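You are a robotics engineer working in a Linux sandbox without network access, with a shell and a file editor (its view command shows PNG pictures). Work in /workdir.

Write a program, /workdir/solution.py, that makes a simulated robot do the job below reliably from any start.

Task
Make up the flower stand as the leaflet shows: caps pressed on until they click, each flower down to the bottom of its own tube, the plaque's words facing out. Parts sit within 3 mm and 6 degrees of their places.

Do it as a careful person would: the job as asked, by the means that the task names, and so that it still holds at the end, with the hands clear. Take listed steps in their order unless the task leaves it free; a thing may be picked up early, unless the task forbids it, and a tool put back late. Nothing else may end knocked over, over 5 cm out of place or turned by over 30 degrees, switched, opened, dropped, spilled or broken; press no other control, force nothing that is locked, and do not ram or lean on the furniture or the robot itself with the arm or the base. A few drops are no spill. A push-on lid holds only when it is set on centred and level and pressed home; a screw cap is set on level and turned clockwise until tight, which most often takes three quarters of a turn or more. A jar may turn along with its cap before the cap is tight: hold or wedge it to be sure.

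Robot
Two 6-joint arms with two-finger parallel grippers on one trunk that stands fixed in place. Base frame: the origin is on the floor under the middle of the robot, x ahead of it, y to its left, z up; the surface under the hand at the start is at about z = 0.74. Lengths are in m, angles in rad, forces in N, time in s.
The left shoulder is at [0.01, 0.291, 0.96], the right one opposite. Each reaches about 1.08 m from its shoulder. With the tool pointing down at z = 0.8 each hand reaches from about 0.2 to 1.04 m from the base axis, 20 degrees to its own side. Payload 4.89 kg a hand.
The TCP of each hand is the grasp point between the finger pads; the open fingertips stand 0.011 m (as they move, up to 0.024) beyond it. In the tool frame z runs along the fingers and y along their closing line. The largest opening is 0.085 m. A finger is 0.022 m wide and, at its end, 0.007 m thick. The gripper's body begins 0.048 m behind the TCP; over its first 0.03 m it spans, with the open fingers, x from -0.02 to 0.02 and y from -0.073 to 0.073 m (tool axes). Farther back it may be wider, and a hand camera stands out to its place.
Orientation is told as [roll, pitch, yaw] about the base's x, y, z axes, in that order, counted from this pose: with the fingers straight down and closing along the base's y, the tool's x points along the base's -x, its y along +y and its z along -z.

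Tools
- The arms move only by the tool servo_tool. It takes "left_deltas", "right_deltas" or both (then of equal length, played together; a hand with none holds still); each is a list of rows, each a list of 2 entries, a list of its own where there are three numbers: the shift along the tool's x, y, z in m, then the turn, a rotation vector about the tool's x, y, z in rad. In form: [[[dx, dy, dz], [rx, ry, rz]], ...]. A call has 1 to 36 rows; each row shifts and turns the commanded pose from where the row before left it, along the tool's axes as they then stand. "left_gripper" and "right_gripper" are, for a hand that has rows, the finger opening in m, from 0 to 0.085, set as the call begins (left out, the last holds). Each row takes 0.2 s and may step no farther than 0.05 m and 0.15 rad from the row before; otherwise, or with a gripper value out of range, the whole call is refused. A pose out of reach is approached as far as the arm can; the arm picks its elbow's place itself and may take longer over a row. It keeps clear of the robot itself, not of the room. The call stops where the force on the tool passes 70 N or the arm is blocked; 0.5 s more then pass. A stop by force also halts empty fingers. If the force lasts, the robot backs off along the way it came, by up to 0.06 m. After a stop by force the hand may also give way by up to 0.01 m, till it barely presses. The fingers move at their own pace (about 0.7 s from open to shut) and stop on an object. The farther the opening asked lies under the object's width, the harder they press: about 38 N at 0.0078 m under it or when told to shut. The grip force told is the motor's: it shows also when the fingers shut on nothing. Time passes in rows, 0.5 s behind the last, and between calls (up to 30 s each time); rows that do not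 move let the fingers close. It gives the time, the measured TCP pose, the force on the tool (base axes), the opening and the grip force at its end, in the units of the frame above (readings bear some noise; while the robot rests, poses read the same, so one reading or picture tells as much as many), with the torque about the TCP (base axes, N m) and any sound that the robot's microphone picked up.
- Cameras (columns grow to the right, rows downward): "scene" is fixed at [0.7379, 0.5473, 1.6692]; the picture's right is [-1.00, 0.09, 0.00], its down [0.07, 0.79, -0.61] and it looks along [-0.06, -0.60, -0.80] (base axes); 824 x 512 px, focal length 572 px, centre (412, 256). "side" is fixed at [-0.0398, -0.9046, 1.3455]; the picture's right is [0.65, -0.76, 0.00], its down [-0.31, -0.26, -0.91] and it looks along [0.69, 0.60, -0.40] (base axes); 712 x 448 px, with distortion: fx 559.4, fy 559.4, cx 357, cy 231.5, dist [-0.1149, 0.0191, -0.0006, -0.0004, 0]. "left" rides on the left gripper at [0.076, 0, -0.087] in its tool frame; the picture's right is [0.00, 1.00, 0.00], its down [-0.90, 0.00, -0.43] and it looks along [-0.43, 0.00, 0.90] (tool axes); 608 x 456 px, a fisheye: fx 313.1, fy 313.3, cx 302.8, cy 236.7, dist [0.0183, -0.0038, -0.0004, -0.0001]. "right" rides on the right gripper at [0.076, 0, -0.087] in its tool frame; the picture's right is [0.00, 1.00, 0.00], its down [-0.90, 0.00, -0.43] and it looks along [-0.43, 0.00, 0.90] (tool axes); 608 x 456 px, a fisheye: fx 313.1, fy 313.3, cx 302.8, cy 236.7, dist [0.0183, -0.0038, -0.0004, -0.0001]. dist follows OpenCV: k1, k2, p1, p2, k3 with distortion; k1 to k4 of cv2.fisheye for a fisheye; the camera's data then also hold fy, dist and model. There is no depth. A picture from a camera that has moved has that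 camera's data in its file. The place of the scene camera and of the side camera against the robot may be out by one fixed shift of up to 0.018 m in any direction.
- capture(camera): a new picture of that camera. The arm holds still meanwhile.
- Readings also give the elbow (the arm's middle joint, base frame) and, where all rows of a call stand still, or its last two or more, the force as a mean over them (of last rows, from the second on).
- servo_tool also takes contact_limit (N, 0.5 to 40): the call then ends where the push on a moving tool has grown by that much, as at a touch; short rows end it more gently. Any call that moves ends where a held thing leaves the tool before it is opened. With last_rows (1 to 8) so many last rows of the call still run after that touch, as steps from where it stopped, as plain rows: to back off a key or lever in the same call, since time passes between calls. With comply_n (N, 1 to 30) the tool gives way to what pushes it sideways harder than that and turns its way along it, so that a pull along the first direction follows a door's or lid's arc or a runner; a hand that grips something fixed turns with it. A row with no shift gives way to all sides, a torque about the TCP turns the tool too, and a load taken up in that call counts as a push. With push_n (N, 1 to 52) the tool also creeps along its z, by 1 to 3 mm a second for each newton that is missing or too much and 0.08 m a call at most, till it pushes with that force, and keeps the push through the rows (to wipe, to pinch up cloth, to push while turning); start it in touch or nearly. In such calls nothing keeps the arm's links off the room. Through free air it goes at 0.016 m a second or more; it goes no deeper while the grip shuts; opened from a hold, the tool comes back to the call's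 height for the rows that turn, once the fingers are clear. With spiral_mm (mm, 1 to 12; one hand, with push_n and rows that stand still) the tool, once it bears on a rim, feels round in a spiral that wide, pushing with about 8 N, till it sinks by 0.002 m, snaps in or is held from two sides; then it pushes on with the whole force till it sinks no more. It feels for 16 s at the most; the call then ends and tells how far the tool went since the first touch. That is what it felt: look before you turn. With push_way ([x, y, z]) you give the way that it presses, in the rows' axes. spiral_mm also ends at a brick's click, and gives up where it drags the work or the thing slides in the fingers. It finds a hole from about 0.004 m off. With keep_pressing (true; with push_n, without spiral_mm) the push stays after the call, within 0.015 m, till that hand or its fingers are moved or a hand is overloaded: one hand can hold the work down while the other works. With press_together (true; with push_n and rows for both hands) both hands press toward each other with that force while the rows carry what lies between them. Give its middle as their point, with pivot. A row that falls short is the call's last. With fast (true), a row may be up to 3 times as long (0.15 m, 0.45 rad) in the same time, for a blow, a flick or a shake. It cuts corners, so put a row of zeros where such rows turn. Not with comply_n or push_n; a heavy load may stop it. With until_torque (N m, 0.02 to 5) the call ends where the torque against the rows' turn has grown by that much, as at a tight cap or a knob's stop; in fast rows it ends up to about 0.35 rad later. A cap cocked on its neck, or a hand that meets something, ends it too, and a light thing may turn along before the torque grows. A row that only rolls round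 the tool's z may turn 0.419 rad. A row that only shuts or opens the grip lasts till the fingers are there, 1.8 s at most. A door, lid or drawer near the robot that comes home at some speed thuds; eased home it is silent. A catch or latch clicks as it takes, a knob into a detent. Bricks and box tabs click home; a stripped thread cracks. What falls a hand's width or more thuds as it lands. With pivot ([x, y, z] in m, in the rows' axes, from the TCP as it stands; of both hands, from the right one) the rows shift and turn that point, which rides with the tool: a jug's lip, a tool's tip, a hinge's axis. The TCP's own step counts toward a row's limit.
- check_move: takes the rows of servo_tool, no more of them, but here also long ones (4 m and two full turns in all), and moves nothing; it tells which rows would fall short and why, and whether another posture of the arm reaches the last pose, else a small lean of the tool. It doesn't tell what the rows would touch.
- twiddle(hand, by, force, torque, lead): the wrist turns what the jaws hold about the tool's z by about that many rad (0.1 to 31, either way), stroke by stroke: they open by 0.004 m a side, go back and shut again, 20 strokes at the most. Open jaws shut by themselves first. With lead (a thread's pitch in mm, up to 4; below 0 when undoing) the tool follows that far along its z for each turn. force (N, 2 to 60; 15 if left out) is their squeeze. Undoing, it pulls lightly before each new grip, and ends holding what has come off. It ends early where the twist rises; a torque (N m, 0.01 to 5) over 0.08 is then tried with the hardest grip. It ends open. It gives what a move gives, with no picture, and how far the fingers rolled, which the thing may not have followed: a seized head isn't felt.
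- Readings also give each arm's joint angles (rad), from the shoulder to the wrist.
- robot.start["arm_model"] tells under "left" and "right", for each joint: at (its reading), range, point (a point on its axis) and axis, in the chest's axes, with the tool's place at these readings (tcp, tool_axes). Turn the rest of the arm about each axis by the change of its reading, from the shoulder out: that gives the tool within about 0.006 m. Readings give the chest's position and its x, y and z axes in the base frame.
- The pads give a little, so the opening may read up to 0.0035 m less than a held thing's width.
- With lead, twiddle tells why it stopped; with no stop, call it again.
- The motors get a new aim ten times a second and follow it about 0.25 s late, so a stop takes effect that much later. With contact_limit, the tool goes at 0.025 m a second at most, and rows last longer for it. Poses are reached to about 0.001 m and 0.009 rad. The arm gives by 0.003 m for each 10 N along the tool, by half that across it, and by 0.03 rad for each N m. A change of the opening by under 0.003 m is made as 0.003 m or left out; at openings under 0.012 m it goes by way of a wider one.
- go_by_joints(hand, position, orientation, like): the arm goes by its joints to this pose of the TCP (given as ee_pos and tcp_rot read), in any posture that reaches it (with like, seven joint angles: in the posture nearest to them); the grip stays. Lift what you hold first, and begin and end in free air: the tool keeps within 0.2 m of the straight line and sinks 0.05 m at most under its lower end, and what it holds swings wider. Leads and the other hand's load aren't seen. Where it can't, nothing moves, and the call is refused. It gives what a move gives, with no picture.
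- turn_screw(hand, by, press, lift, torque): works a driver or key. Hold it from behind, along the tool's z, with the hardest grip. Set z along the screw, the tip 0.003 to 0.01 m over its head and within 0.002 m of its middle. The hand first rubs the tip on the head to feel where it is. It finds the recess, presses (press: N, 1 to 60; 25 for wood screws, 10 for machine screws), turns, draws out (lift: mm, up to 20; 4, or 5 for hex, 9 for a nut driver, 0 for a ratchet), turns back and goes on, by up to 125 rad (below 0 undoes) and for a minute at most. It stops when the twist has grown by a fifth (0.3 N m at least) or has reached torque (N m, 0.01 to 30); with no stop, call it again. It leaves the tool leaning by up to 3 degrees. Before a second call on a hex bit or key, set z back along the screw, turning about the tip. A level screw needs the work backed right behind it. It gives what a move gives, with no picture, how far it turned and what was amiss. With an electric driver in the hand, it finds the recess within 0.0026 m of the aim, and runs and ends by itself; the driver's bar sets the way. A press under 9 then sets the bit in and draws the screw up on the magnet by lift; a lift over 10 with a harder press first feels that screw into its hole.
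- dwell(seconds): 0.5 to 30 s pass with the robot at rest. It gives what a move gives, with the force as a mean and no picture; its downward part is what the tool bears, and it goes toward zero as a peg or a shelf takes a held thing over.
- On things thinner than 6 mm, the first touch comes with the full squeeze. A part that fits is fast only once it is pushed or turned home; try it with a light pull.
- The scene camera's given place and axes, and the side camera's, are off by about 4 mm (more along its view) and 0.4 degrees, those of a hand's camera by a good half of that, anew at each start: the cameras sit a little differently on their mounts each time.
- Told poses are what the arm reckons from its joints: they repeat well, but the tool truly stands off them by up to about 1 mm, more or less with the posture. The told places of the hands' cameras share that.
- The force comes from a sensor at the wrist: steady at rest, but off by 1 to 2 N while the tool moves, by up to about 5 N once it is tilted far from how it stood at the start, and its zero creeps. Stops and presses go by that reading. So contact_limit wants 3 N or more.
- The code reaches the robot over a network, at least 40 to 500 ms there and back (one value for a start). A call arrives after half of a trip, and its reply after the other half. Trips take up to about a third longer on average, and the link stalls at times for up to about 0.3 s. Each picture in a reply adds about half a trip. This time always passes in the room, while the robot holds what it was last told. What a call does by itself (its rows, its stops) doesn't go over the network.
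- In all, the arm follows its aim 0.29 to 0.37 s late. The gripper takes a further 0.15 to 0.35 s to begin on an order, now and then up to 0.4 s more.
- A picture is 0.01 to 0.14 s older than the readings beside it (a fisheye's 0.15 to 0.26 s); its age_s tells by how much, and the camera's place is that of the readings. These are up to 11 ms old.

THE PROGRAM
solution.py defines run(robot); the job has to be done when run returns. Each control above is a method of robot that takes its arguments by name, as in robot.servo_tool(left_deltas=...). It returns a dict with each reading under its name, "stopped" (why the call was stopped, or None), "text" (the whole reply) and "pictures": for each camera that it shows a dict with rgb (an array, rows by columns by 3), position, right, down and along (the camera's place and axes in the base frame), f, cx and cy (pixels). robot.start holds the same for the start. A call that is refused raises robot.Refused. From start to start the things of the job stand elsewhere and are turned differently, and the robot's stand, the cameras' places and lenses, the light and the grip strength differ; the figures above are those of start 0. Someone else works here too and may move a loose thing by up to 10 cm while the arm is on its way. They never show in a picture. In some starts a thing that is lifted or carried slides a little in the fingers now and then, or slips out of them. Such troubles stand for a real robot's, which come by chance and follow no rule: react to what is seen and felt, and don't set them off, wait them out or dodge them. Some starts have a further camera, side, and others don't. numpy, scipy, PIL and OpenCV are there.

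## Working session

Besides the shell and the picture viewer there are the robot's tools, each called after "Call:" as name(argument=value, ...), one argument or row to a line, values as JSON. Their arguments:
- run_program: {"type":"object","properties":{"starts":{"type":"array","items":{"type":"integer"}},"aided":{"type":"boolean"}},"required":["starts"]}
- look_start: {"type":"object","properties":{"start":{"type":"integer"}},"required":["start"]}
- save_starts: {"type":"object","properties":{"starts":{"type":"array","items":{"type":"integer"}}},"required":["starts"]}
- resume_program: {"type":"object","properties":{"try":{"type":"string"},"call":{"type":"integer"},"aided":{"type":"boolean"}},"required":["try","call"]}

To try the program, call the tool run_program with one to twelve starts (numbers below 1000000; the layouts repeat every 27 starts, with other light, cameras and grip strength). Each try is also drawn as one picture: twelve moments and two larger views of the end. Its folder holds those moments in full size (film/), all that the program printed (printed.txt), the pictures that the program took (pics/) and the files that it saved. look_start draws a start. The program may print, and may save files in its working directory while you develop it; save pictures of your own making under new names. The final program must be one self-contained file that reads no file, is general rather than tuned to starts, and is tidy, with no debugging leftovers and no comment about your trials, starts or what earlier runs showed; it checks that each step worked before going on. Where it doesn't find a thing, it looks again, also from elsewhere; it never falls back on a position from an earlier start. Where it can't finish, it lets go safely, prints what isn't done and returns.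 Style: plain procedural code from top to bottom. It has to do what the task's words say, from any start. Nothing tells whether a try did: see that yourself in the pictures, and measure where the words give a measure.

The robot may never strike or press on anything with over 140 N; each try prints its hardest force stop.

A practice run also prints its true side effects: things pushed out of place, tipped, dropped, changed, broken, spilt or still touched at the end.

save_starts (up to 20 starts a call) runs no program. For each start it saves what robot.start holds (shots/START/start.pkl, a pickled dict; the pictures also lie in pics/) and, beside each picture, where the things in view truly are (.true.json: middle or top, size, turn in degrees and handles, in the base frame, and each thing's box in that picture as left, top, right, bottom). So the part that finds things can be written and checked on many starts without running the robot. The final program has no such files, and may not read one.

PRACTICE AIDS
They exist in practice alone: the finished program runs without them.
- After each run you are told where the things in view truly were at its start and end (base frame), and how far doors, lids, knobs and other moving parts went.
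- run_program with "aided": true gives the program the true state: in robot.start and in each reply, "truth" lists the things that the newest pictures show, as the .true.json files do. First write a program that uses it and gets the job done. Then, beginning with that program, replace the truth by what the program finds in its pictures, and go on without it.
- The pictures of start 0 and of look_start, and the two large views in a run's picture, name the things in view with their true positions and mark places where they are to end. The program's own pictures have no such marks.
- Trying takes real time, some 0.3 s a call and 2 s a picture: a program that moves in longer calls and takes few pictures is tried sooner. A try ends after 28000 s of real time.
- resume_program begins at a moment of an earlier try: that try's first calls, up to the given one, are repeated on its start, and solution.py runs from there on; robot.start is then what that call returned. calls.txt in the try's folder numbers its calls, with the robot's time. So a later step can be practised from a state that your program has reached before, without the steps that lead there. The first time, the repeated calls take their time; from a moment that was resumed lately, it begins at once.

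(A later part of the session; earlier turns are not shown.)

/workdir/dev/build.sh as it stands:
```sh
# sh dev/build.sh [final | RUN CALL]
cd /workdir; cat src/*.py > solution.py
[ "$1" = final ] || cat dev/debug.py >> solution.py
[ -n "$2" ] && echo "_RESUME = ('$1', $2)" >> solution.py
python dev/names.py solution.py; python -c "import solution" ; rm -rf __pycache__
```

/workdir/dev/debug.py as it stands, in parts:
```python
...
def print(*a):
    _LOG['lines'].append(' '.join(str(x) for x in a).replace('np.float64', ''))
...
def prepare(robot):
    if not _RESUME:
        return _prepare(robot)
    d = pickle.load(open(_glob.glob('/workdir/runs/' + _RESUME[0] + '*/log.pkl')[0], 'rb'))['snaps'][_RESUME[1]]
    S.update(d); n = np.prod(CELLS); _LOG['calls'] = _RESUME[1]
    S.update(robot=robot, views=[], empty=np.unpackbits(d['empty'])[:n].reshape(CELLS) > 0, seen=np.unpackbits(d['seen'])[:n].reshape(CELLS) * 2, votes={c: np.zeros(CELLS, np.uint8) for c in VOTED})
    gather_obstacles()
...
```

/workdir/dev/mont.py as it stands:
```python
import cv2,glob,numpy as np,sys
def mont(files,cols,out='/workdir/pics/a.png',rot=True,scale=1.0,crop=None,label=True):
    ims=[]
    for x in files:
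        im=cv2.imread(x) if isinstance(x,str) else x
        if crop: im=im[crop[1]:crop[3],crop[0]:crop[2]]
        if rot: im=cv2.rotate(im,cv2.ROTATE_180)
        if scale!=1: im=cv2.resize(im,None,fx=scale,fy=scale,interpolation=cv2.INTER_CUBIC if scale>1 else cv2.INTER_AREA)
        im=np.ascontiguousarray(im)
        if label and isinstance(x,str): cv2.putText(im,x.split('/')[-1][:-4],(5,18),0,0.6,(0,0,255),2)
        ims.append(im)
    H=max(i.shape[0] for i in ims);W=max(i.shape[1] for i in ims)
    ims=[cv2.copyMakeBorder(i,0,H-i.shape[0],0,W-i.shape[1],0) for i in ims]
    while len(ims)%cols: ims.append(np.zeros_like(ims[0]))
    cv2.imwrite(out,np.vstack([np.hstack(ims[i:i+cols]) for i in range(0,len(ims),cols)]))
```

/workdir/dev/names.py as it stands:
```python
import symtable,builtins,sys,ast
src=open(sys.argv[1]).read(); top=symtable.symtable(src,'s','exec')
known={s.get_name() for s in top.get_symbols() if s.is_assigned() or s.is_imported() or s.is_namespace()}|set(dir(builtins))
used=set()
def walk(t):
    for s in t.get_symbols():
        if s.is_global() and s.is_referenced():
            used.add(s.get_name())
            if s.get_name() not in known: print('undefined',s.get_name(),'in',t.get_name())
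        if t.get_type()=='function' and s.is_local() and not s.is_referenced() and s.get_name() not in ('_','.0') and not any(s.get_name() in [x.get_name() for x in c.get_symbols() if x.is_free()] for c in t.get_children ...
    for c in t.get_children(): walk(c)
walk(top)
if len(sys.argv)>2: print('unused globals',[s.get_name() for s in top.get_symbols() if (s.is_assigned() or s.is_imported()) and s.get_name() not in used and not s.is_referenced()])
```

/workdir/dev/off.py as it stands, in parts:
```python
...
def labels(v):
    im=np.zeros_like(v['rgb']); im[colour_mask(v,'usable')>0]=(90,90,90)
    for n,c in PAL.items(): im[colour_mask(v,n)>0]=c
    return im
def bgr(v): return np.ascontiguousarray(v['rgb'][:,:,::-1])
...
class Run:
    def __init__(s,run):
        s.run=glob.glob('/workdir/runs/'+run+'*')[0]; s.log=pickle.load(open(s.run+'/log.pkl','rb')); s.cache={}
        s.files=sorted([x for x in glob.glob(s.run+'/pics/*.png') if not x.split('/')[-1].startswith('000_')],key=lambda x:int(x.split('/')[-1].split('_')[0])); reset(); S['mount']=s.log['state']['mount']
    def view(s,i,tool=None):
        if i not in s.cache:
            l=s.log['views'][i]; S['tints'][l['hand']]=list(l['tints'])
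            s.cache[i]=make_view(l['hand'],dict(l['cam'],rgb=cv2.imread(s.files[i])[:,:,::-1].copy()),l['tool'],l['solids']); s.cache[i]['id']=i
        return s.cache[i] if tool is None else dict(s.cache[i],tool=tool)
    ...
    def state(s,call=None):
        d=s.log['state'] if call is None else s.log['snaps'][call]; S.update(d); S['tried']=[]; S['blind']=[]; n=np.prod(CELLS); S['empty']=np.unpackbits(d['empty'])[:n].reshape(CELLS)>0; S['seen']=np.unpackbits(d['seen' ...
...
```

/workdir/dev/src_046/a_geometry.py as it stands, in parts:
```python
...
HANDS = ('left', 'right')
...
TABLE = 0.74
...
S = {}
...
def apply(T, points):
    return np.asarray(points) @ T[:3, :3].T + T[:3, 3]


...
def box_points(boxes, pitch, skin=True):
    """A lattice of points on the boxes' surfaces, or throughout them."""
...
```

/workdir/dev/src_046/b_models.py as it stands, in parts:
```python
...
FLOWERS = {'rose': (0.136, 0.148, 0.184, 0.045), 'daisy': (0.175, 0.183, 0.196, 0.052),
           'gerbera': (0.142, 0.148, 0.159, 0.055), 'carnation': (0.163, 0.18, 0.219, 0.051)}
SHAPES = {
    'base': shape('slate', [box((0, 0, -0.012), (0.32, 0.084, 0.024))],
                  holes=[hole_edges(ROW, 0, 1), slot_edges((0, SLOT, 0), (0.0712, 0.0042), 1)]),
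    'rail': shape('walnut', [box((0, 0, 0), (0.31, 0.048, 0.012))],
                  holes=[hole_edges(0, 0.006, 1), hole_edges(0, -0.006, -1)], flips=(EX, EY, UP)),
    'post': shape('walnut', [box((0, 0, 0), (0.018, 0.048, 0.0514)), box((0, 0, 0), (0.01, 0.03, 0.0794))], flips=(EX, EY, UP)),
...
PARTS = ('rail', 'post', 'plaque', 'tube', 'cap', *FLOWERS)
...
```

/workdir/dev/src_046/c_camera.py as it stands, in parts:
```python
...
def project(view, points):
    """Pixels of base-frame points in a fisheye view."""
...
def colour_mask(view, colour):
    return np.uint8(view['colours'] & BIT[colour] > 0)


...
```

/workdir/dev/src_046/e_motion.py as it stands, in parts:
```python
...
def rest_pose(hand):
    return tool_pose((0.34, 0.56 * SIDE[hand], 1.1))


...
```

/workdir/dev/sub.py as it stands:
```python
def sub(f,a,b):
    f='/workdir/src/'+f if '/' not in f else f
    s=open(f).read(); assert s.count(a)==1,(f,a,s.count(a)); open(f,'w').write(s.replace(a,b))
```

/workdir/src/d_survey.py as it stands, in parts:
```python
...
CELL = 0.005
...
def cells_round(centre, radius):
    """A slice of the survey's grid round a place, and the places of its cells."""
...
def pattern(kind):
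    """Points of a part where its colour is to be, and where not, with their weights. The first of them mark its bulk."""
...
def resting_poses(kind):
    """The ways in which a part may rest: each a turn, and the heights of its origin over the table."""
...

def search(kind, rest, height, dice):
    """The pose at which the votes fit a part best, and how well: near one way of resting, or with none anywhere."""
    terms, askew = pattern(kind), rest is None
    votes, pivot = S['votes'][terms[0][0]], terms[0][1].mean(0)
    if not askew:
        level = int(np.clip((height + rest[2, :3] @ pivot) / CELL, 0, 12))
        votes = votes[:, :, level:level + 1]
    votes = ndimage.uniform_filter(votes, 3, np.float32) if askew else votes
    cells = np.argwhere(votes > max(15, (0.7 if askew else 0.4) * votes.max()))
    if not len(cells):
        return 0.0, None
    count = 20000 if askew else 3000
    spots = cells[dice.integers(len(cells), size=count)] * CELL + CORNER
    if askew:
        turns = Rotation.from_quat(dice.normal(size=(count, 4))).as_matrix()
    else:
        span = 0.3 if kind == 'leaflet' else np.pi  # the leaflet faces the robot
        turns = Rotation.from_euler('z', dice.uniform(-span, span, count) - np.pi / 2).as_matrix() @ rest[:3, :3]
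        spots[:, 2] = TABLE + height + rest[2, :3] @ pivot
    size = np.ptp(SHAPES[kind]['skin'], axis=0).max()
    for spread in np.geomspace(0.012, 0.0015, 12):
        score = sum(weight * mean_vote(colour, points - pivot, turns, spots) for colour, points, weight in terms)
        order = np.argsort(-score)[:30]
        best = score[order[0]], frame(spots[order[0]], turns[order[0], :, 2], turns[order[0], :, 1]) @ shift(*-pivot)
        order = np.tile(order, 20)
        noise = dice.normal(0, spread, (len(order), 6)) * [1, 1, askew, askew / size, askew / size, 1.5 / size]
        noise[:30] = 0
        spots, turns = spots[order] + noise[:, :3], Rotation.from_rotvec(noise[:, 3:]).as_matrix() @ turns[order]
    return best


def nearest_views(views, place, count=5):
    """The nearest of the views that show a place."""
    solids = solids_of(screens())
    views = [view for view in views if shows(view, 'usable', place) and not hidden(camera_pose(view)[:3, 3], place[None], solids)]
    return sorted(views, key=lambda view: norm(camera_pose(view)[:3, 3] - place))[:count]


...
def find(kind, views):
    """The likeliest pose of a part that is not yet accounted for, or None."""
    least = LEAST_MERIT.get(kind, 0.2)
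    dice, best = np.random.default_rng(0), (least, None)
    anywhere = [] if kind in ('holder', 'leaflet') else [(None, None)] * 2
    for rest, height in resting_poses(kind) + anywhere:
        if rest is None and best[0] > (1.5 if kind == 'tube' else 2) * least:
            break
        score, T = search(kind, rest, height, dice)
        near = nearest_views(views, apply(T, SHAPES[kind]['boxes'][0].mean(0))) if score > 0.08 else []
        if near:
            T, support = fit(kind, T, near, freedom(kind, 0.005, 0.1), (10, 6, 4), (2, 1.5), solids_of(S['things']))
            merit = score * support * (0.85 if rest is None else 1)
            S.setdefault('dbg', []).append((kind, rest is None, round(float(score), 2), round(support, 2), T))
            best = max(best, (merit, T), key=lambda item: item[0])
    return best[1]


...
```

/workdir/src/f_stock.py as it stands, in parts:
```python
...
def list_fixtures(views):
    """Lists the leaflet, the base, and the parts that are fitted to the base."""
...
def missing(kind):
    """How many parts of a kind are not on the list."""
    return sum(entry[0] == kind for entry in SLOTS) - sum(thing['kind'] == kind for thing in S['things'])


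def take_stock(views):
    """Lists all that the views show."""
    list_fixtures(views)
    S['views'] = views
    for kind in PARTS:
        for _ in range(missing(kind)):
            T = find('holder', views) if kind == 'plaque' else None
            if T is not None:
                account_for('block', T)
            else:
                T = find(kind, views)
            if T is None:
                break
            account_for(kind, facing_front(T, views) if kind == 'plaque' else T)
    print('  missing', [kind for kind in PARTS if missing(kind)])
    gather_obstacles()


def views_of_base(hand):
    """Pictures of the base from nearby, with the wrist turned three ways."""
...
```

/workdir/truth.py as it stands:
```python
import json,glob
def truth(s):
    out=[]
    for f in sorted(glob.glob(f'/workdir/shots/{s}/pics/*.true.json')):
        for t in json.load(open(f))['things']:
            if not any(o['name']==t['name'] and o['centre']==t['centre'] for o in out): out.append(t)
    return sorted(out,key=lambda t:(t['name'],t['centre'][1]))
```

View /workdir/pics/a.png

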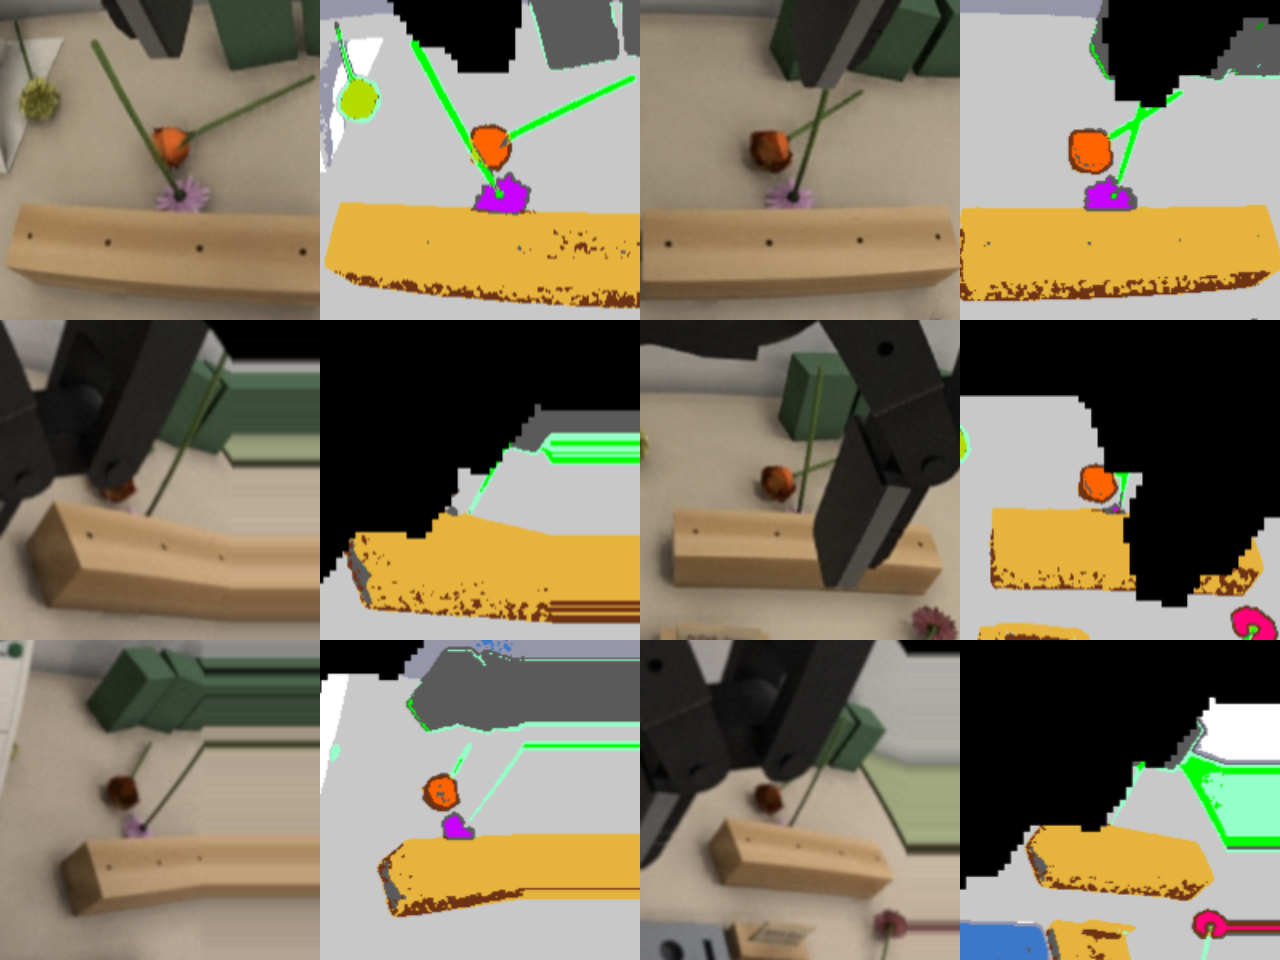

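```bash
cd /workdir; cat > /tmp/e.py <<'E'
exec(open('/workdir/dev/sub.py').read())
sub('d_survey.py', '''def search(kind, rest, height, dice):
    """The pose at which the votes fit a part best, and how well: near one way of resting, or with none anywhere."""
    terms, askew = pattern(kind), rest is None
    votes, pivot = S['votes'][terms[0][0]], terms[0][1].mean(0)
    if not askew:
        level = int(np.clip((height + rest[2, :3] @ pivot) / CELL, 0, 12))
        votes = votes[:, :, level:level + 1]
    votes = ndimage.uniform_filter(votes, 3, np.float32) if askew else votes
''', '''def search(kind, rest, height, dice, passed=()):
    """The pose at which the votes fit a part best, and how well: near one way of resting, or with none anywhere.

    The places of the passed poses are left out.
    """
    terms, askew = pattern(kind), rest is None
    votes, pivot = S['votes'][terms[0][0]], terms[0][1].mean(0)
    if askew:
        votes = ndimage.uniform_filter(votes, 3, np.float32)
        for T in passed:
            votes[cells_round(apply(T, pivot), 0.04)[0]] = 0
    else:
        level = int(np.clip((height + rest[2, :3] @ pivot) / CELL, 0, 12))
        votes = votes[:, :, level:level + 1]
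''')
sub('d_survey.py', '''    size = np.ptp(SHAPES[kind]['skin'], axis=0).max()
''', '''    size, corners = np.ptp(SHAPES[kind]['skin'], axis=0).max(), box_points(SHAPES[kind]['boxes'], 1.0) - pivot
''')
sub('d_survey.py', '''        order = np.argsort(-score)[:30]
''', '''        score += 10 * np.minimum(0, spots[:, 2] + (turns[:, 2] @ corners.T).min(1) - TABLE + 0.015)
        order = np.argsort(-score)[:30]
''')
sub('d_survey.py', '''    dice, best = np.random.default_rng(0), (least, None)
    anywhere = [] if kind in ('holder', 'leaflet') else [(None, None)] * 2
    for rest, height in resting_poses(kind) + anywhere:
        if rest is None and best[0] > (1.5 if kind == 'tube' else 2) * least:
            break
        score, T = search(kind, rest, height, dice)
        near = nearest_views(views, apply(T, SHAPES[kind]['boxes'][0].mean(0))) if score > 0.08 else []
        if near:
''', '''    dice, best, passed = np.random.default_rng(0), (least, None), []
    anywhere = [] if kind in ('holder', 'leaflet') else [(None, None)] * 4
    for rest, height in resting_poses(kind) + anywhere:
        if rest is None and best[0] > (1.5 if kind == 'tube' else 2) * least:
            break
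        score, T = search(kind, rest, height, dice, passed[1:])
        near = nearest_views(views, apply(T, SHAPES[kind]['boxes'][0].mean(0))) if score > 0.08 else []
        passed += [T] if rest is None and T is not None else []
        if near:
''')
sub('f_stock.py', '''    print('  missing', [kind for kind in PARTS if missing(kind)])
''', '''    print('  missing', [kind for kind in PARTS if missing(kind)])
    for kind in filter(missing, FLOWERS):  # it may stand on its head, with a stem too thin to be carved out
        columns = ndimage.binary_dilation(ndimage.uniform_filter(S['votes'][kind][:, :, :10], 3).max(2) > 22, iterations=5)
        S['empty'][columns], S['seen'][columns] = False, 2
''')
E
python /tmp/e.py; cat > /tmp/t.py <<'E'
exec(open('/workdir/dev/off.py').read())
for name in sys.argv[1:]:
    R=Run(name)
    R.state()
    l0=[i for i,l in enumerate(R.log['lines']) if 'missing' in l][:2]
    for l in l0:
        V=[R.view(i) for i,v in enumerate(R.log['views']) if v['line']<=l]
        S['things']=[]; S['tried']=S['blind']=[]; S['held']=dict.fromkeys(HANDS); S['aim']={h:rest_pose(h) for h in HANDS}; S['reading']=R.log['moves'][0]['r']
        list_fixtures(V); S['dbg']=[]; t=time.time(); take_stock(V); print(name,len(V),R.log['lines'][l],round(time.time()-t,1))
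        for d in S['dbg']:
            if d[0] in FLOWERS: print('   ',d[0],d[2],d[3], d[4][:3,3].round(3), d[4][:3,2].round(2))
E
python /tmp/t.py 048_start65 048_start92 048_start68 048_start122
```

```text
  base found 0.98
  base found 0.96
  missing ['carnation']
048_start65 12   missing ['daisy', 'carnation'] 13.2
    rose 1.27 0.9 [ 1.08 -0.44  0.74] [-0.58  0.81  0.11]
    daisy 0.69 0.92 [ 0.96 -0.31  0.93] [-0.13 -0.07 -0.99]
    daisy 0.67 0.93 [ 0.96 -0.31  0.93] [-0.13 -0.07 -0.99]
    daisy 0.62 0.12 [ 0.88 -0.4   1.14] [-0.02  0.   -1.  ]
    gerbera 1.32 0.98 [ 0.67 -0.35  0.74] [ 0.78 -0.6   0.17]
    carnation 0.81 0.35 [ 0.98 -0.23  0.94] [ 0.36  0.54 -0.76]
    carnation 0.83 0.37 [ 0.99 -0.23  0.93] [ 0.34  0.52 -0.78]
    carnation 0.46 0.18 [ 0.9  -0.3   1.16] [ 0.    0.01 -1.  ]
    carnation 0.31 0.25 [ 1.05 -0.14  0.82] [-0.68 -0.62  0.4 ]
  base found 1.0
  base found 1.0
  missing ['carnation']
048_start65 18   missing ['daisy', 'carnation'] 11.3
    rose 1.25 0.9 [ 1.08 -0.44  0.74] [-0.58  0.81  0.11]
    daisy 0.46 0.36 [ 1.08 -0.08  0.94] [-0.56  0.29 -0.77]
    daisy 0.59 0.93 [ 0.96 -0.31  0.94] [-0.13 -0.07 -0.99]
    daisy 0.62 0.12 [ 0.88 -0.4   1.14] [-0.02  0.   -1.  ]
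    gerbera 1.3 0.98 [ 0.67 -0.35  0.74] [ 0.78 -0.6   0.17]
    carnation 0.87 0.32 [ 0.98 -0.23  0.93] [ 0.2   0.47 -0.86]
    carnation 0.87 0.39 [ 0.99 -0.23  0.94] [ 0.34  0.52 -0.78]
    carnation 0.81 0.23 [ 1.1  -0.15  0.95] [-0.29  0.11 -0.95]
    carnation 0.82 0.26 [ 1.09 -0.16  0.95] [-0.21  0.16 -0.96]
  base found 0.98
  base found 0.97
  missing ['carnation']
048_start92 12   missing ['daisy', 'carnation'] 13.6
    rose 1.21 0.87 [ 1.08 -0.44  0.74] [-0.58  0.81  0.12]
    daisy 0.66 0.9 [ 0.96 -0.31  0.94] [-0.13 -0.07 -0.99]
    daisy 0.63 0.38 [ 1.01 -0.27  0.92] [-0.44 -0.32 -0.84]
    daisy 0.59 0.47 [ 0.85 -0.41  1.14] [-0.04  0.01 -1.  ]
    daisy 0.36 0.29 [1.2  0.45 0.86] [-0.79  0.32 -0.53]
    gerbera 1.31 0.98 [ 0.67 -0.35  0.74] [ 0.78 -0.6   0.17]
    carnation 0.82 0.34 [ 0.99 -0.23  0.94] [ 0.33  0.51 -0.79]
    carnation 0.8 0.28 [ 1.01 -0.22  0.94] [ 0.19  0.45 -0.87]
    carnation 0.41 0.17 [ 1.01 -0.38  0.82] [-0.54  0.42  0.74]
    carnation 0.78 0.25 [ 1.07 -0.17  0.95] [-0.09  0.24 -0.97]
  base found 1.0
  base found 1.0
  missing ['carnation']
048_start92 18   missing ['carnation'] 13.0
    rose 1.23 0.86 [ 1.08 -0.44  0.74] [-0.58  0.81  0.12]
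    daisy 0.63 0.92 [ 0.96 -0.31  0.94] [-0.13 -0.07 -0.99]
    daisy 0.65 0.93 [ 0.96 -0.31  0.94] [-0.13 -0.07 -0.99]
    daisy 0.54 0.0 [ 0.66 -0.4   0.97] [ 1.   -0.02 -0.06]
    gerbera 1.31 0.97 [ 0.67 -0.35  0.74] [ 0.78 -0.6   0.17]
    carnation 0.86 0.28 [ 1.1  -0.15  0.95] [-0.32  0.07 -0.94]
    carnation 0.86 0.28 [ 1.1  -0.15  0.95] [-0.31  0.08 -0.95]
    carnation 0.84 0.21 [ 1.09 -0.16  0.95] [-0.21  0.15 -0.97]
    carnation 0.47 0.27 [ 1.01 -0.38  0.81] [-0.51  0.47  0.72]
  base found 0.97
  base found 0.98
  missing ['carnation']
048_start68 12   missing ['carnation'] 16.3
    rose 1.49 0.97 [ 0.67 -0.38  0.74] [ 0.6  -0.79  0.12]
    daisy 1.32 0.95 [ 0.6  -0.58  0.74] [ 0.86 -0.5   0.12]
    gerbera 1.28 0.97 [ 0.51 -0.39  0.74] [ 0.86 -0.48  0.17]
  base found 0.99
  base found 1.0
  missing ['carnation']
048_start68 18   missing ['carnation'] 15.5
    rose 1.53 0.93 [ 0.67 -0.38  0.74] [ 0.6  -0.79  0.12]
    daisy 1.32 0.95 [ 0.6  -0.58  0.74] [ 0.86 -0.5   0.12]
    gerbera 1.26 0.98 [ 0.51 -0.39  0.74] [ 0.86 -0.48  0.17]
    carnation 0.13 0.18 [ 1.   -0.35  0.94] [-0.26  0.63 -0.73]
  base found 0.95
  base found 0.95
  missing ['carnation']
048_start122 12   missing ['carnation'] 13.7
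    rose 1.47 0.97 [ 0.67 -0.38  0.74] [ 0.6  -0.79  0.13]
    daisy 1.29 0.95 [ 0.6  -0.58  0.74] [ 0.86 -0.5   0.12]
    gerbera 1.26 0.97 [ 0.51 -0.4   0.74] [ 0.86 -0.48  0.17]
  base found 1.0
  base found 1.0
  missing ['carnation']
048_start122 18   missing ['carnation'] 15.0
    rose 1.53 0.94 [ 0.67 -0.38  0.74] [ 0.6  -0.79  0.12]
    daisy 1.29 0.95 [ 0.6  -0.58  0.74] [ 0.86 -0.5   0.12]
    gerbera 1.25 0.97 [ 0.51 -0.39  0.74] [ 0.86 -0.48  0.17]
```

```bash
cd /workdir; cat > /tmp/e.py <<'E'
exec(open('/workdir/dev/sub.py').read())
sub('d_survey.py', '''        score += 10 * np.minimum(0, spots[:, 2] + (turns[:, 2] @ corners.T).min(1) - TABLE + 0.015)
''', '''        over_table = spots[:, 2] + (turns[:, 2] @ corners.T).min(1) - TABLE
        score -= 10 * np.abs(over_table - np.clip(over_table, -0.015, 0.13))
''')
E
python /tmp/e.py
cat > dev/plq.py <<'E'
exec(open('/workdir/dev/off.py').read())
CASES={'048_start1':[0.52,-0.105,0.753],'048_start2':[0.623,-0.209,0.761],'048_start3':[0.509,-0.339,0.753],'048_start7':[0.553,-0.168,0.752],
'048_start4':[0.697,-0.092,0.761],'048_start6':[0.69,-0.317,0.765],'048_start8':[0.674,-0.018,0.765],'048_start9':[0.632,-0.076,0.79]}
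def load(name):
    R=Run(name); d=[i for i,l in enumerate(R.log['lines']) if l.startswith('DROPPED')][0]; call=int(R.log['lines'][d].split()[2])
    R.state(call); S['held']=dict.fromkeys(HANDS)
    first=[i for i,l in enumerate(R.log['lines']) if 'missing' in l and i<d][-1]
    V0=[R.view(i) for i,v in enumerate(R.log['views']) if v['line']<=first]
    V=[R.view(i) for i,v in enumerate(R.log['views']) if v['line']>d]
    return R,V0,V
E
cat > /tmp/t.py <<'E'
exec(open('/workdir/dev/plq.py').read())
ims=[]
for name,P in CASES.items():
    R,V0,V=load(name); P=np.array(P)
    print(name,len(V0),len(V))
    for w in nearest_views(V,P,3):
        c=project(w,P)
        ims+=[cv2.resize(cv2.getRectSubPix(bgr(w),(130,130),tuple(map(float,c))),None,fx=2,fy=2,interpolation=cv2.INTER_CUBIC)]
mont(ims,6)
E
python /tmp/t.py
```

```text
048_start1 18 12
048_start2 18 12
048_start3 18 28
048_start7 18 12
048_start4 18 12Traceback (most recent call last):
  File "/tmp/t.py", line 4, in <module>
    R,V0,V=load(name); P=np.array(P)
           ~~~~^^^^^^
  File "<string>", line 5, in load
IndexError: list index out of range
```

View /workdir/pics/a.png

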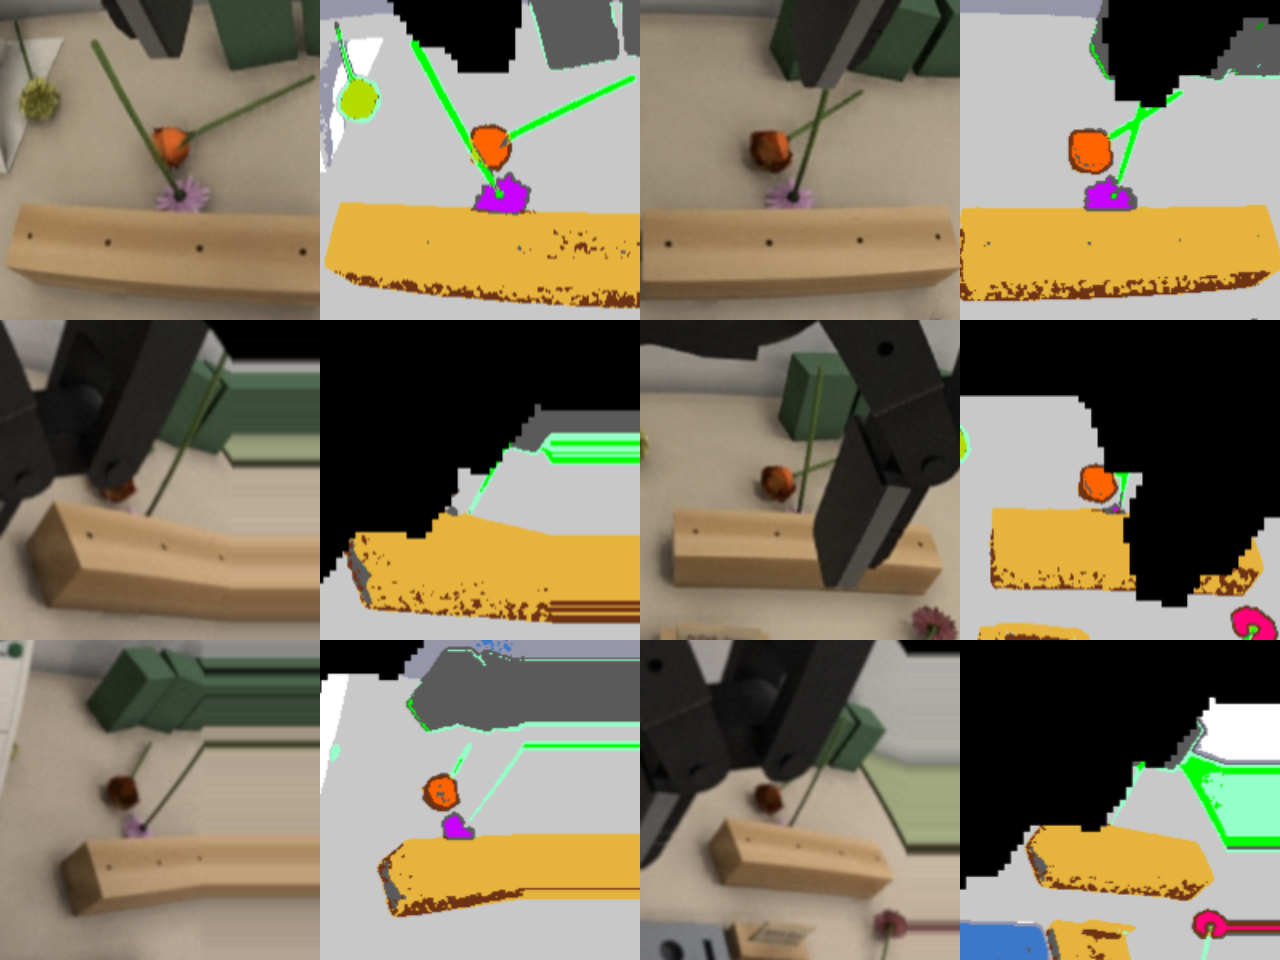

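```bash
cd /workdir; sed -i "s|s.run=glob.glob('/workdir/runs/'+run+'\*')\[0\]|s.run=sorted(glob.glob('/workdir/runs/'+run+'*'))[0]|" dev/off.py; sed -i "s|_glob.glob('/workdir/runs/' + _RESUME\[0\] + '\*/log.pkl')\[0\]|'/workdir/runs/' + _RESUME[0] + '/log.pkl'|" dev/debug.py; python /tmp/t.py
```

```text
048_start1 18 12
048_start2 18 12
048_start3 18 28
048_start7 18 12
048_start4 18 12
048_start6 18 12
048_start8 18 12
048_start9 18 12
```

View /workdir/pics/a.png

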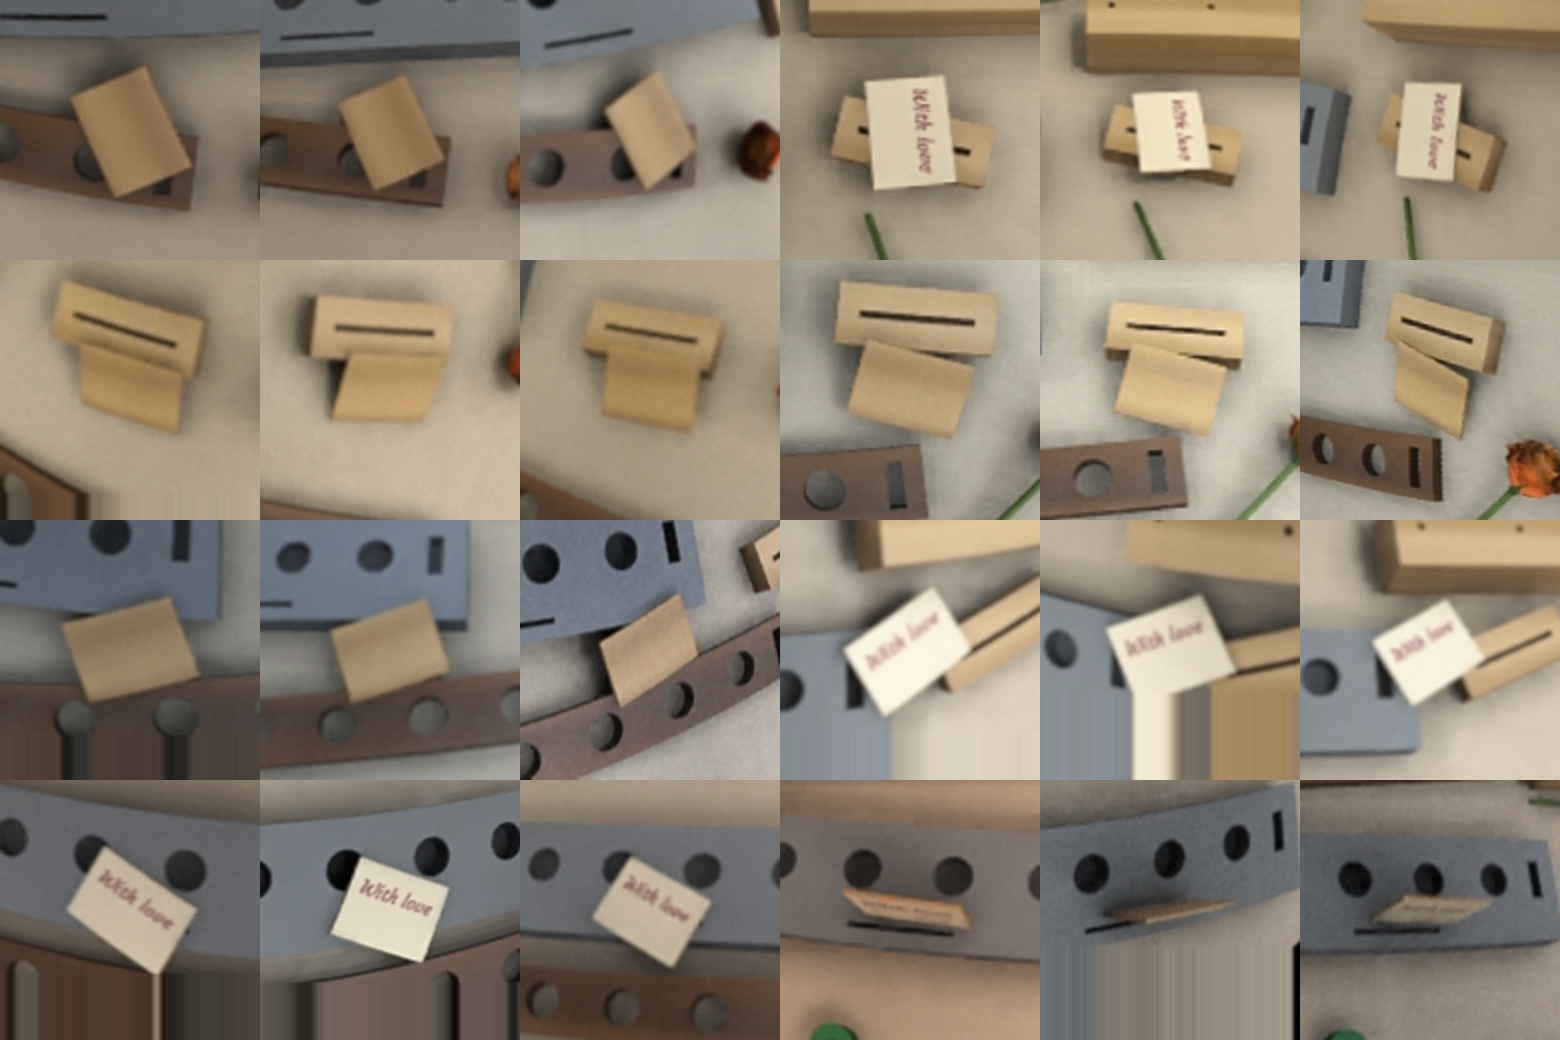

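```bash
cd /workdir; cat > /tmp/t.py <<'E'
exec(open('/workdir/dev/plq.py').read())
def meas(v):
    logs=np.log(cv2.GaussianBlur(v['rgb'].astype(np.float32),(0,0),0.7)+2); r,g,b=np.moveaxis(logs-v['table'].astype(np.float32),-1,0)
    return np.stack([np.degrees(np.arctan2(g-b,r-g)),np.hypot(g-b,r-g),g],-1)
ims=[]
for name,P in CASES.items():
    R,V0,V=load(name); P=np.array(P)
    print(name)
    for w in nearest_views(V,P,5):
        m=meas(w); c=project(w,P).round().astype(int); pt=m[c[1]-7:c[1]+8,c[0]-7:c[0]+8].reshape(-1,3)
        tb=m[colour_mask(w,'table')>0][:,2]
        if len(pt): print('  hue',np.percentile(pt[:,0],[10,50,90]).round(),'str',np.percentile(pt[:,1],[10,50,90]).round(3),'br',np.percentile(pt[:,2],[10,50,90]),' table br',np.percentile(tb,[50,90,99]), np.exp(w['table']).round())
    for w in nearest_views(V,P,3):
        c=project(w,P)
        ims+=[cv2.resize(cv2.getRectSubPix(labels(w),(130,130),tuple(map(float,c))),None,fx=2,fy=2,interpolation=cv2.INTER_CUBIC)]
mont(ims,6)
E
python /tmp/t.py
```

```text
048_start1
  hue [54. 56. 59.] str [0.26 0.27 0.28] br [-0.18 -0.11 -0.07]  table br [0.01 0.28 0.33] [146. 135. 118.]
  hue [55. 57. 60.] str [0.27 0.28 0.29] br [-0.2  -0.13 -0.08]  table br [0.   0.25 0.32] [152. 140. 123.]
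  hue [53. 55. 57.] str [0.2  0.21 0.21] br [-0.13 -0.05 -0.02]  table br [-0.02  0.1   0.19] [174. 165. 149.]
  hue [56. 57. 58.] str [0.23 0.23 0.25] br [-0.12 -0.04 -0.01]  table br [-0.    0.09  0.19] [169. 160. 146.]
  hue [58. 60. 62.] str [0.29 0.3  0.33] br [-0.24 -0.15 -0.08]  table br [0.01 0.19 0.31] [149. 138. 121.]
048_start2
  hue [-22. 139. 148.] str [0.01 0.02 0.11] br [-0.06  0.26  0.26]  table br [-0.02  0.14  0.26] [171. 158. 135.]
  hue [-25. 150. 159.] str [0.02 0.03 0.12] br [0.02 0.34 0.34]  table br [-0.    0.16  0.19] [177. 164. 140.]
  hue [-32. 143. 157.] str [0.01 0.03 0.09] br [0.01 0.29 0.3 ]  table br [0.   0.12 0.21] [166. 153. 131.]
  hue [-21. 143. 154.] str [0.01 0.03 0.08] br [0.02 0.28 0.28]  table br [0.01 0.14 0.17] [176. 162. 139.]
  hue [-135. -132.  -46.] str [0.05 0.09 0.09] br [0.17 0.3  0.3 ]  table br [-0.04  0.11  0.26] [202. 190. 168.]
048_start3
  hue [57. 60. 62.] str [0.28 0.3  0.31] br [-0.27 -0.17 -0.11]  table br [0.03 0.19 0.24] [173. 160. 135.]
  hue [55. 56. 58.] str [0.22 0.23 0.24] br [-0.03  0.04  0.07]  table br [-0.    0.2   0.26] [164. 151. 127.]
  hue [59. 61. 63.] str [0.28 0.3  0.31] br [-0.25 -0.16 -0.13]  table br [0.03 0.19 0.22] [174. 160. 135.]
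  hue [54. 56. 57.] str [0.21 0.22 0.22] br [-0.03  0.03  0.06]  table br [0.01 0.22 0.27] [158. 145. 122.]
  hue [53. 56. 58.] str [0.19 0.2  0.22] br [0.02 0.1  0.14]  table br [-0.02  0.1   0.24] [187. 161. 135.]
048_start7
  hue [54. 57. 60.] str [0.25 0.25 0.26] br [-0.22 -0.13 -0.09]  table br [-0.01  0.19  0.23] [184. 178. 163.]
  hue [55. 57. 59.] str [0.23 0.23 0.24] br [-0.1  -0.04 -0.  ]  table br [-0.01  0.19  0.24] [199. 193. 177.]
  hue [58. 61. 62.] str [0.28 0.3  0.32] br [-0.21 -0.11 -0.05]  table br [-0.    0.1   0.21] [179. 173. 158.]
  hue [53. 54. 55.] str [0.19 0.2  0.21] br [-0.06  0.01  0.05]  table br [-0.04  0.13  0.28] [195. 186. 168.]
  hue [58. 60. 62.] str [0.28 0.29 0.32] br [-0.23 -0.12 -0.08]  table br [0.   0.17 0.2 ] [189. 184. 168.]
048_start4
  hue [56. 59. 60.] str [0.26 0.27 0.28] br [-0.24 -0.15 -0.11]  table br [-0.02  0.23  0.29] [149. 148. 141.]
  hue [57. 59. 61.] str [0.26 0.26 0.27] br [-0.19 -0.13 -0.1 ]  table br [-0.    0.24  0.26] [167. 165. 157.]
  hue [52. 55. 58.] str [0.2  0.2  0.22] br [-0.08 -0.    0.04]  table br [-0.06  0.12  0.25] [167. 159. 150.]
  hue [50. 53. 55.] str [0.19 0.2  0.21] br [-0.11 -0.04 -0.01]  table br [-0.01  0.11  0.23] [183. 175. 166.]
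  hue [57. 58. 59.] str [0.24 0.26 0.27] br [-0.18 -0.09 -0.03]  table br [-0.01  0.2   0.23] [166. 165. 157.]
048_start6
  hue [-138. -131.  -42.] str [0.04 0.04 0.08] br [0.21 0.42 0.43]  table br [-0.01  0.18  0.42] [171. 161. 145.]
  hue [-18. 152. 161.] str [0.01 0.02 0.08] br [0.03 0.28 0.3 ]  table br [0.02 0.2  0.28] [179. 168. 151.]
  hue [-149. -129.  -33.] str [0.03 0.04 0.1 ] br [0.07 0.33 0.34]  table br [-0.    0.2   0.23] [185. 174. 157.]
  hue [-26. 148. 163.] str [0.01 0.02 0.08] br [-0.05  0.19  0.21]  table br [0.03 0.19 0.22] [184. 173. 156.]
  hue [-170. -162.  -23.] str [0.02 0.05 0.06] br [0.07 0.26 0.27]  table br [0.02 0.17 0.2 ] [207. 196. 176.]
048_start8
  hue [-172.  -41.  176.] str [0.01 0.02 0.09] br [0.03 0.3  0.31]  table br [0.03 0.23 0.29] [151. 137. 120.]
  hue [-161.  -20.  176.] str [0.01 0.02 0.09] br [0.07 0.36 0.37]  table br [-0.05  0.12  0.35] [162. 153. 137.]
  hue [-15. 138. 149.] str [0.01 0.02 0.09] br [-0.09  0.16  0.17]  table br [0.   0.19 0.21] [172. 156. 139.]
  hue [-17. 132. 140.] str [0.01 0.02 0.08] br [-0.02  0.2   0.22]  table br [-0.01  0.07  0.2 ] [179. 170. 154.]
  hue [-12. 129. 140.] str [0.01 0.02 0.09] br [0.04 0.3  0.31]  table br [0.   0.18 0.2 ] [166. 151. 134.]
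048_start9
  hue [-131.   47.   99.] str [0.02 0.06 0.12] br [-0.67 -0.2  -0.09]  table br [0.03 0.28 0.33] [184. 150. 121.]
  hue [-124.   25.   48.] str [0.04 0.13 0.17] br [-0.84 -0.48 -0.14]  table br [-0.03  0.09  0.22] [139. 128. 114.]
  hue [-67.  57.  84.] str [0.03 0.06 0.12] br [-0.44 -0.15 -0.04]  table br [-0.02  0.07  0.22] [142. 132. 119.]
  hue [16. 73. 88.] str [0.04 0.05 0.1 ] br [-0.27 -0.12 -0.04]  table br [0.02 0.26 0.32] [175. 143. 115.]
  hue [15. 69. 92.] str [0.05 0.06 0.11] br [-0.25 -0.09  0.01]  table br [-0.01  0.14  0.26] [148. 138. 125.]
```

View /workdir/pics/a.png

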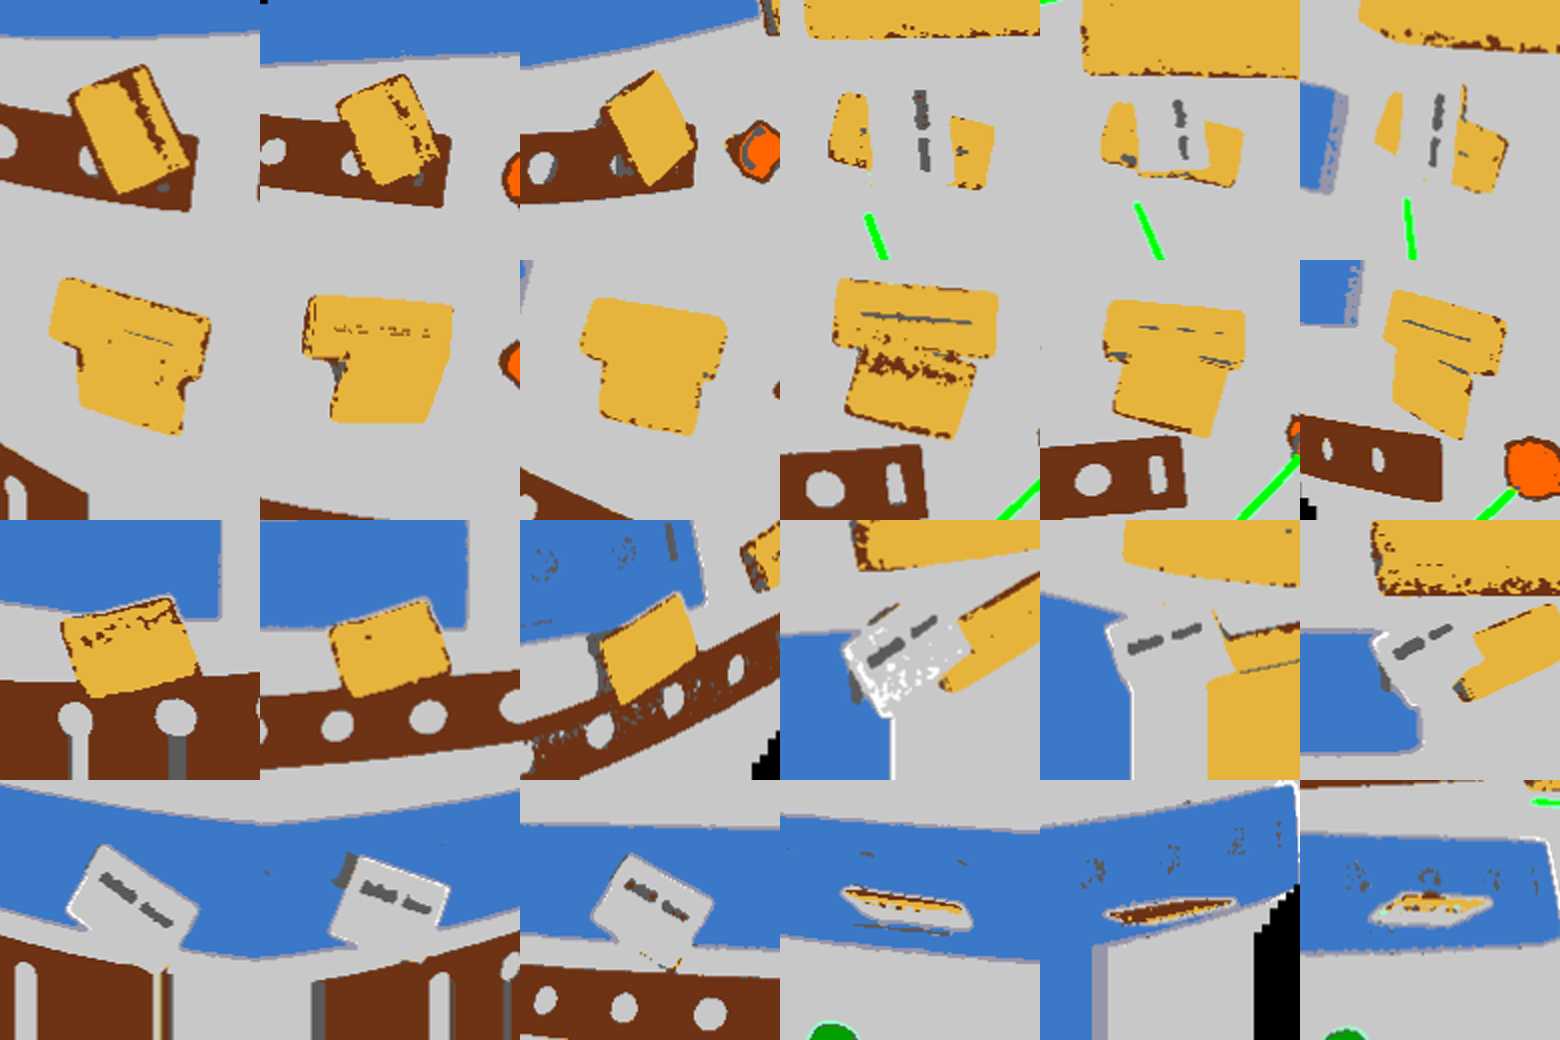

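```bash
cd /workdir; sh dev/build.sh; cp solution.py dev/solution_049.py
```

```text
(no output)
```

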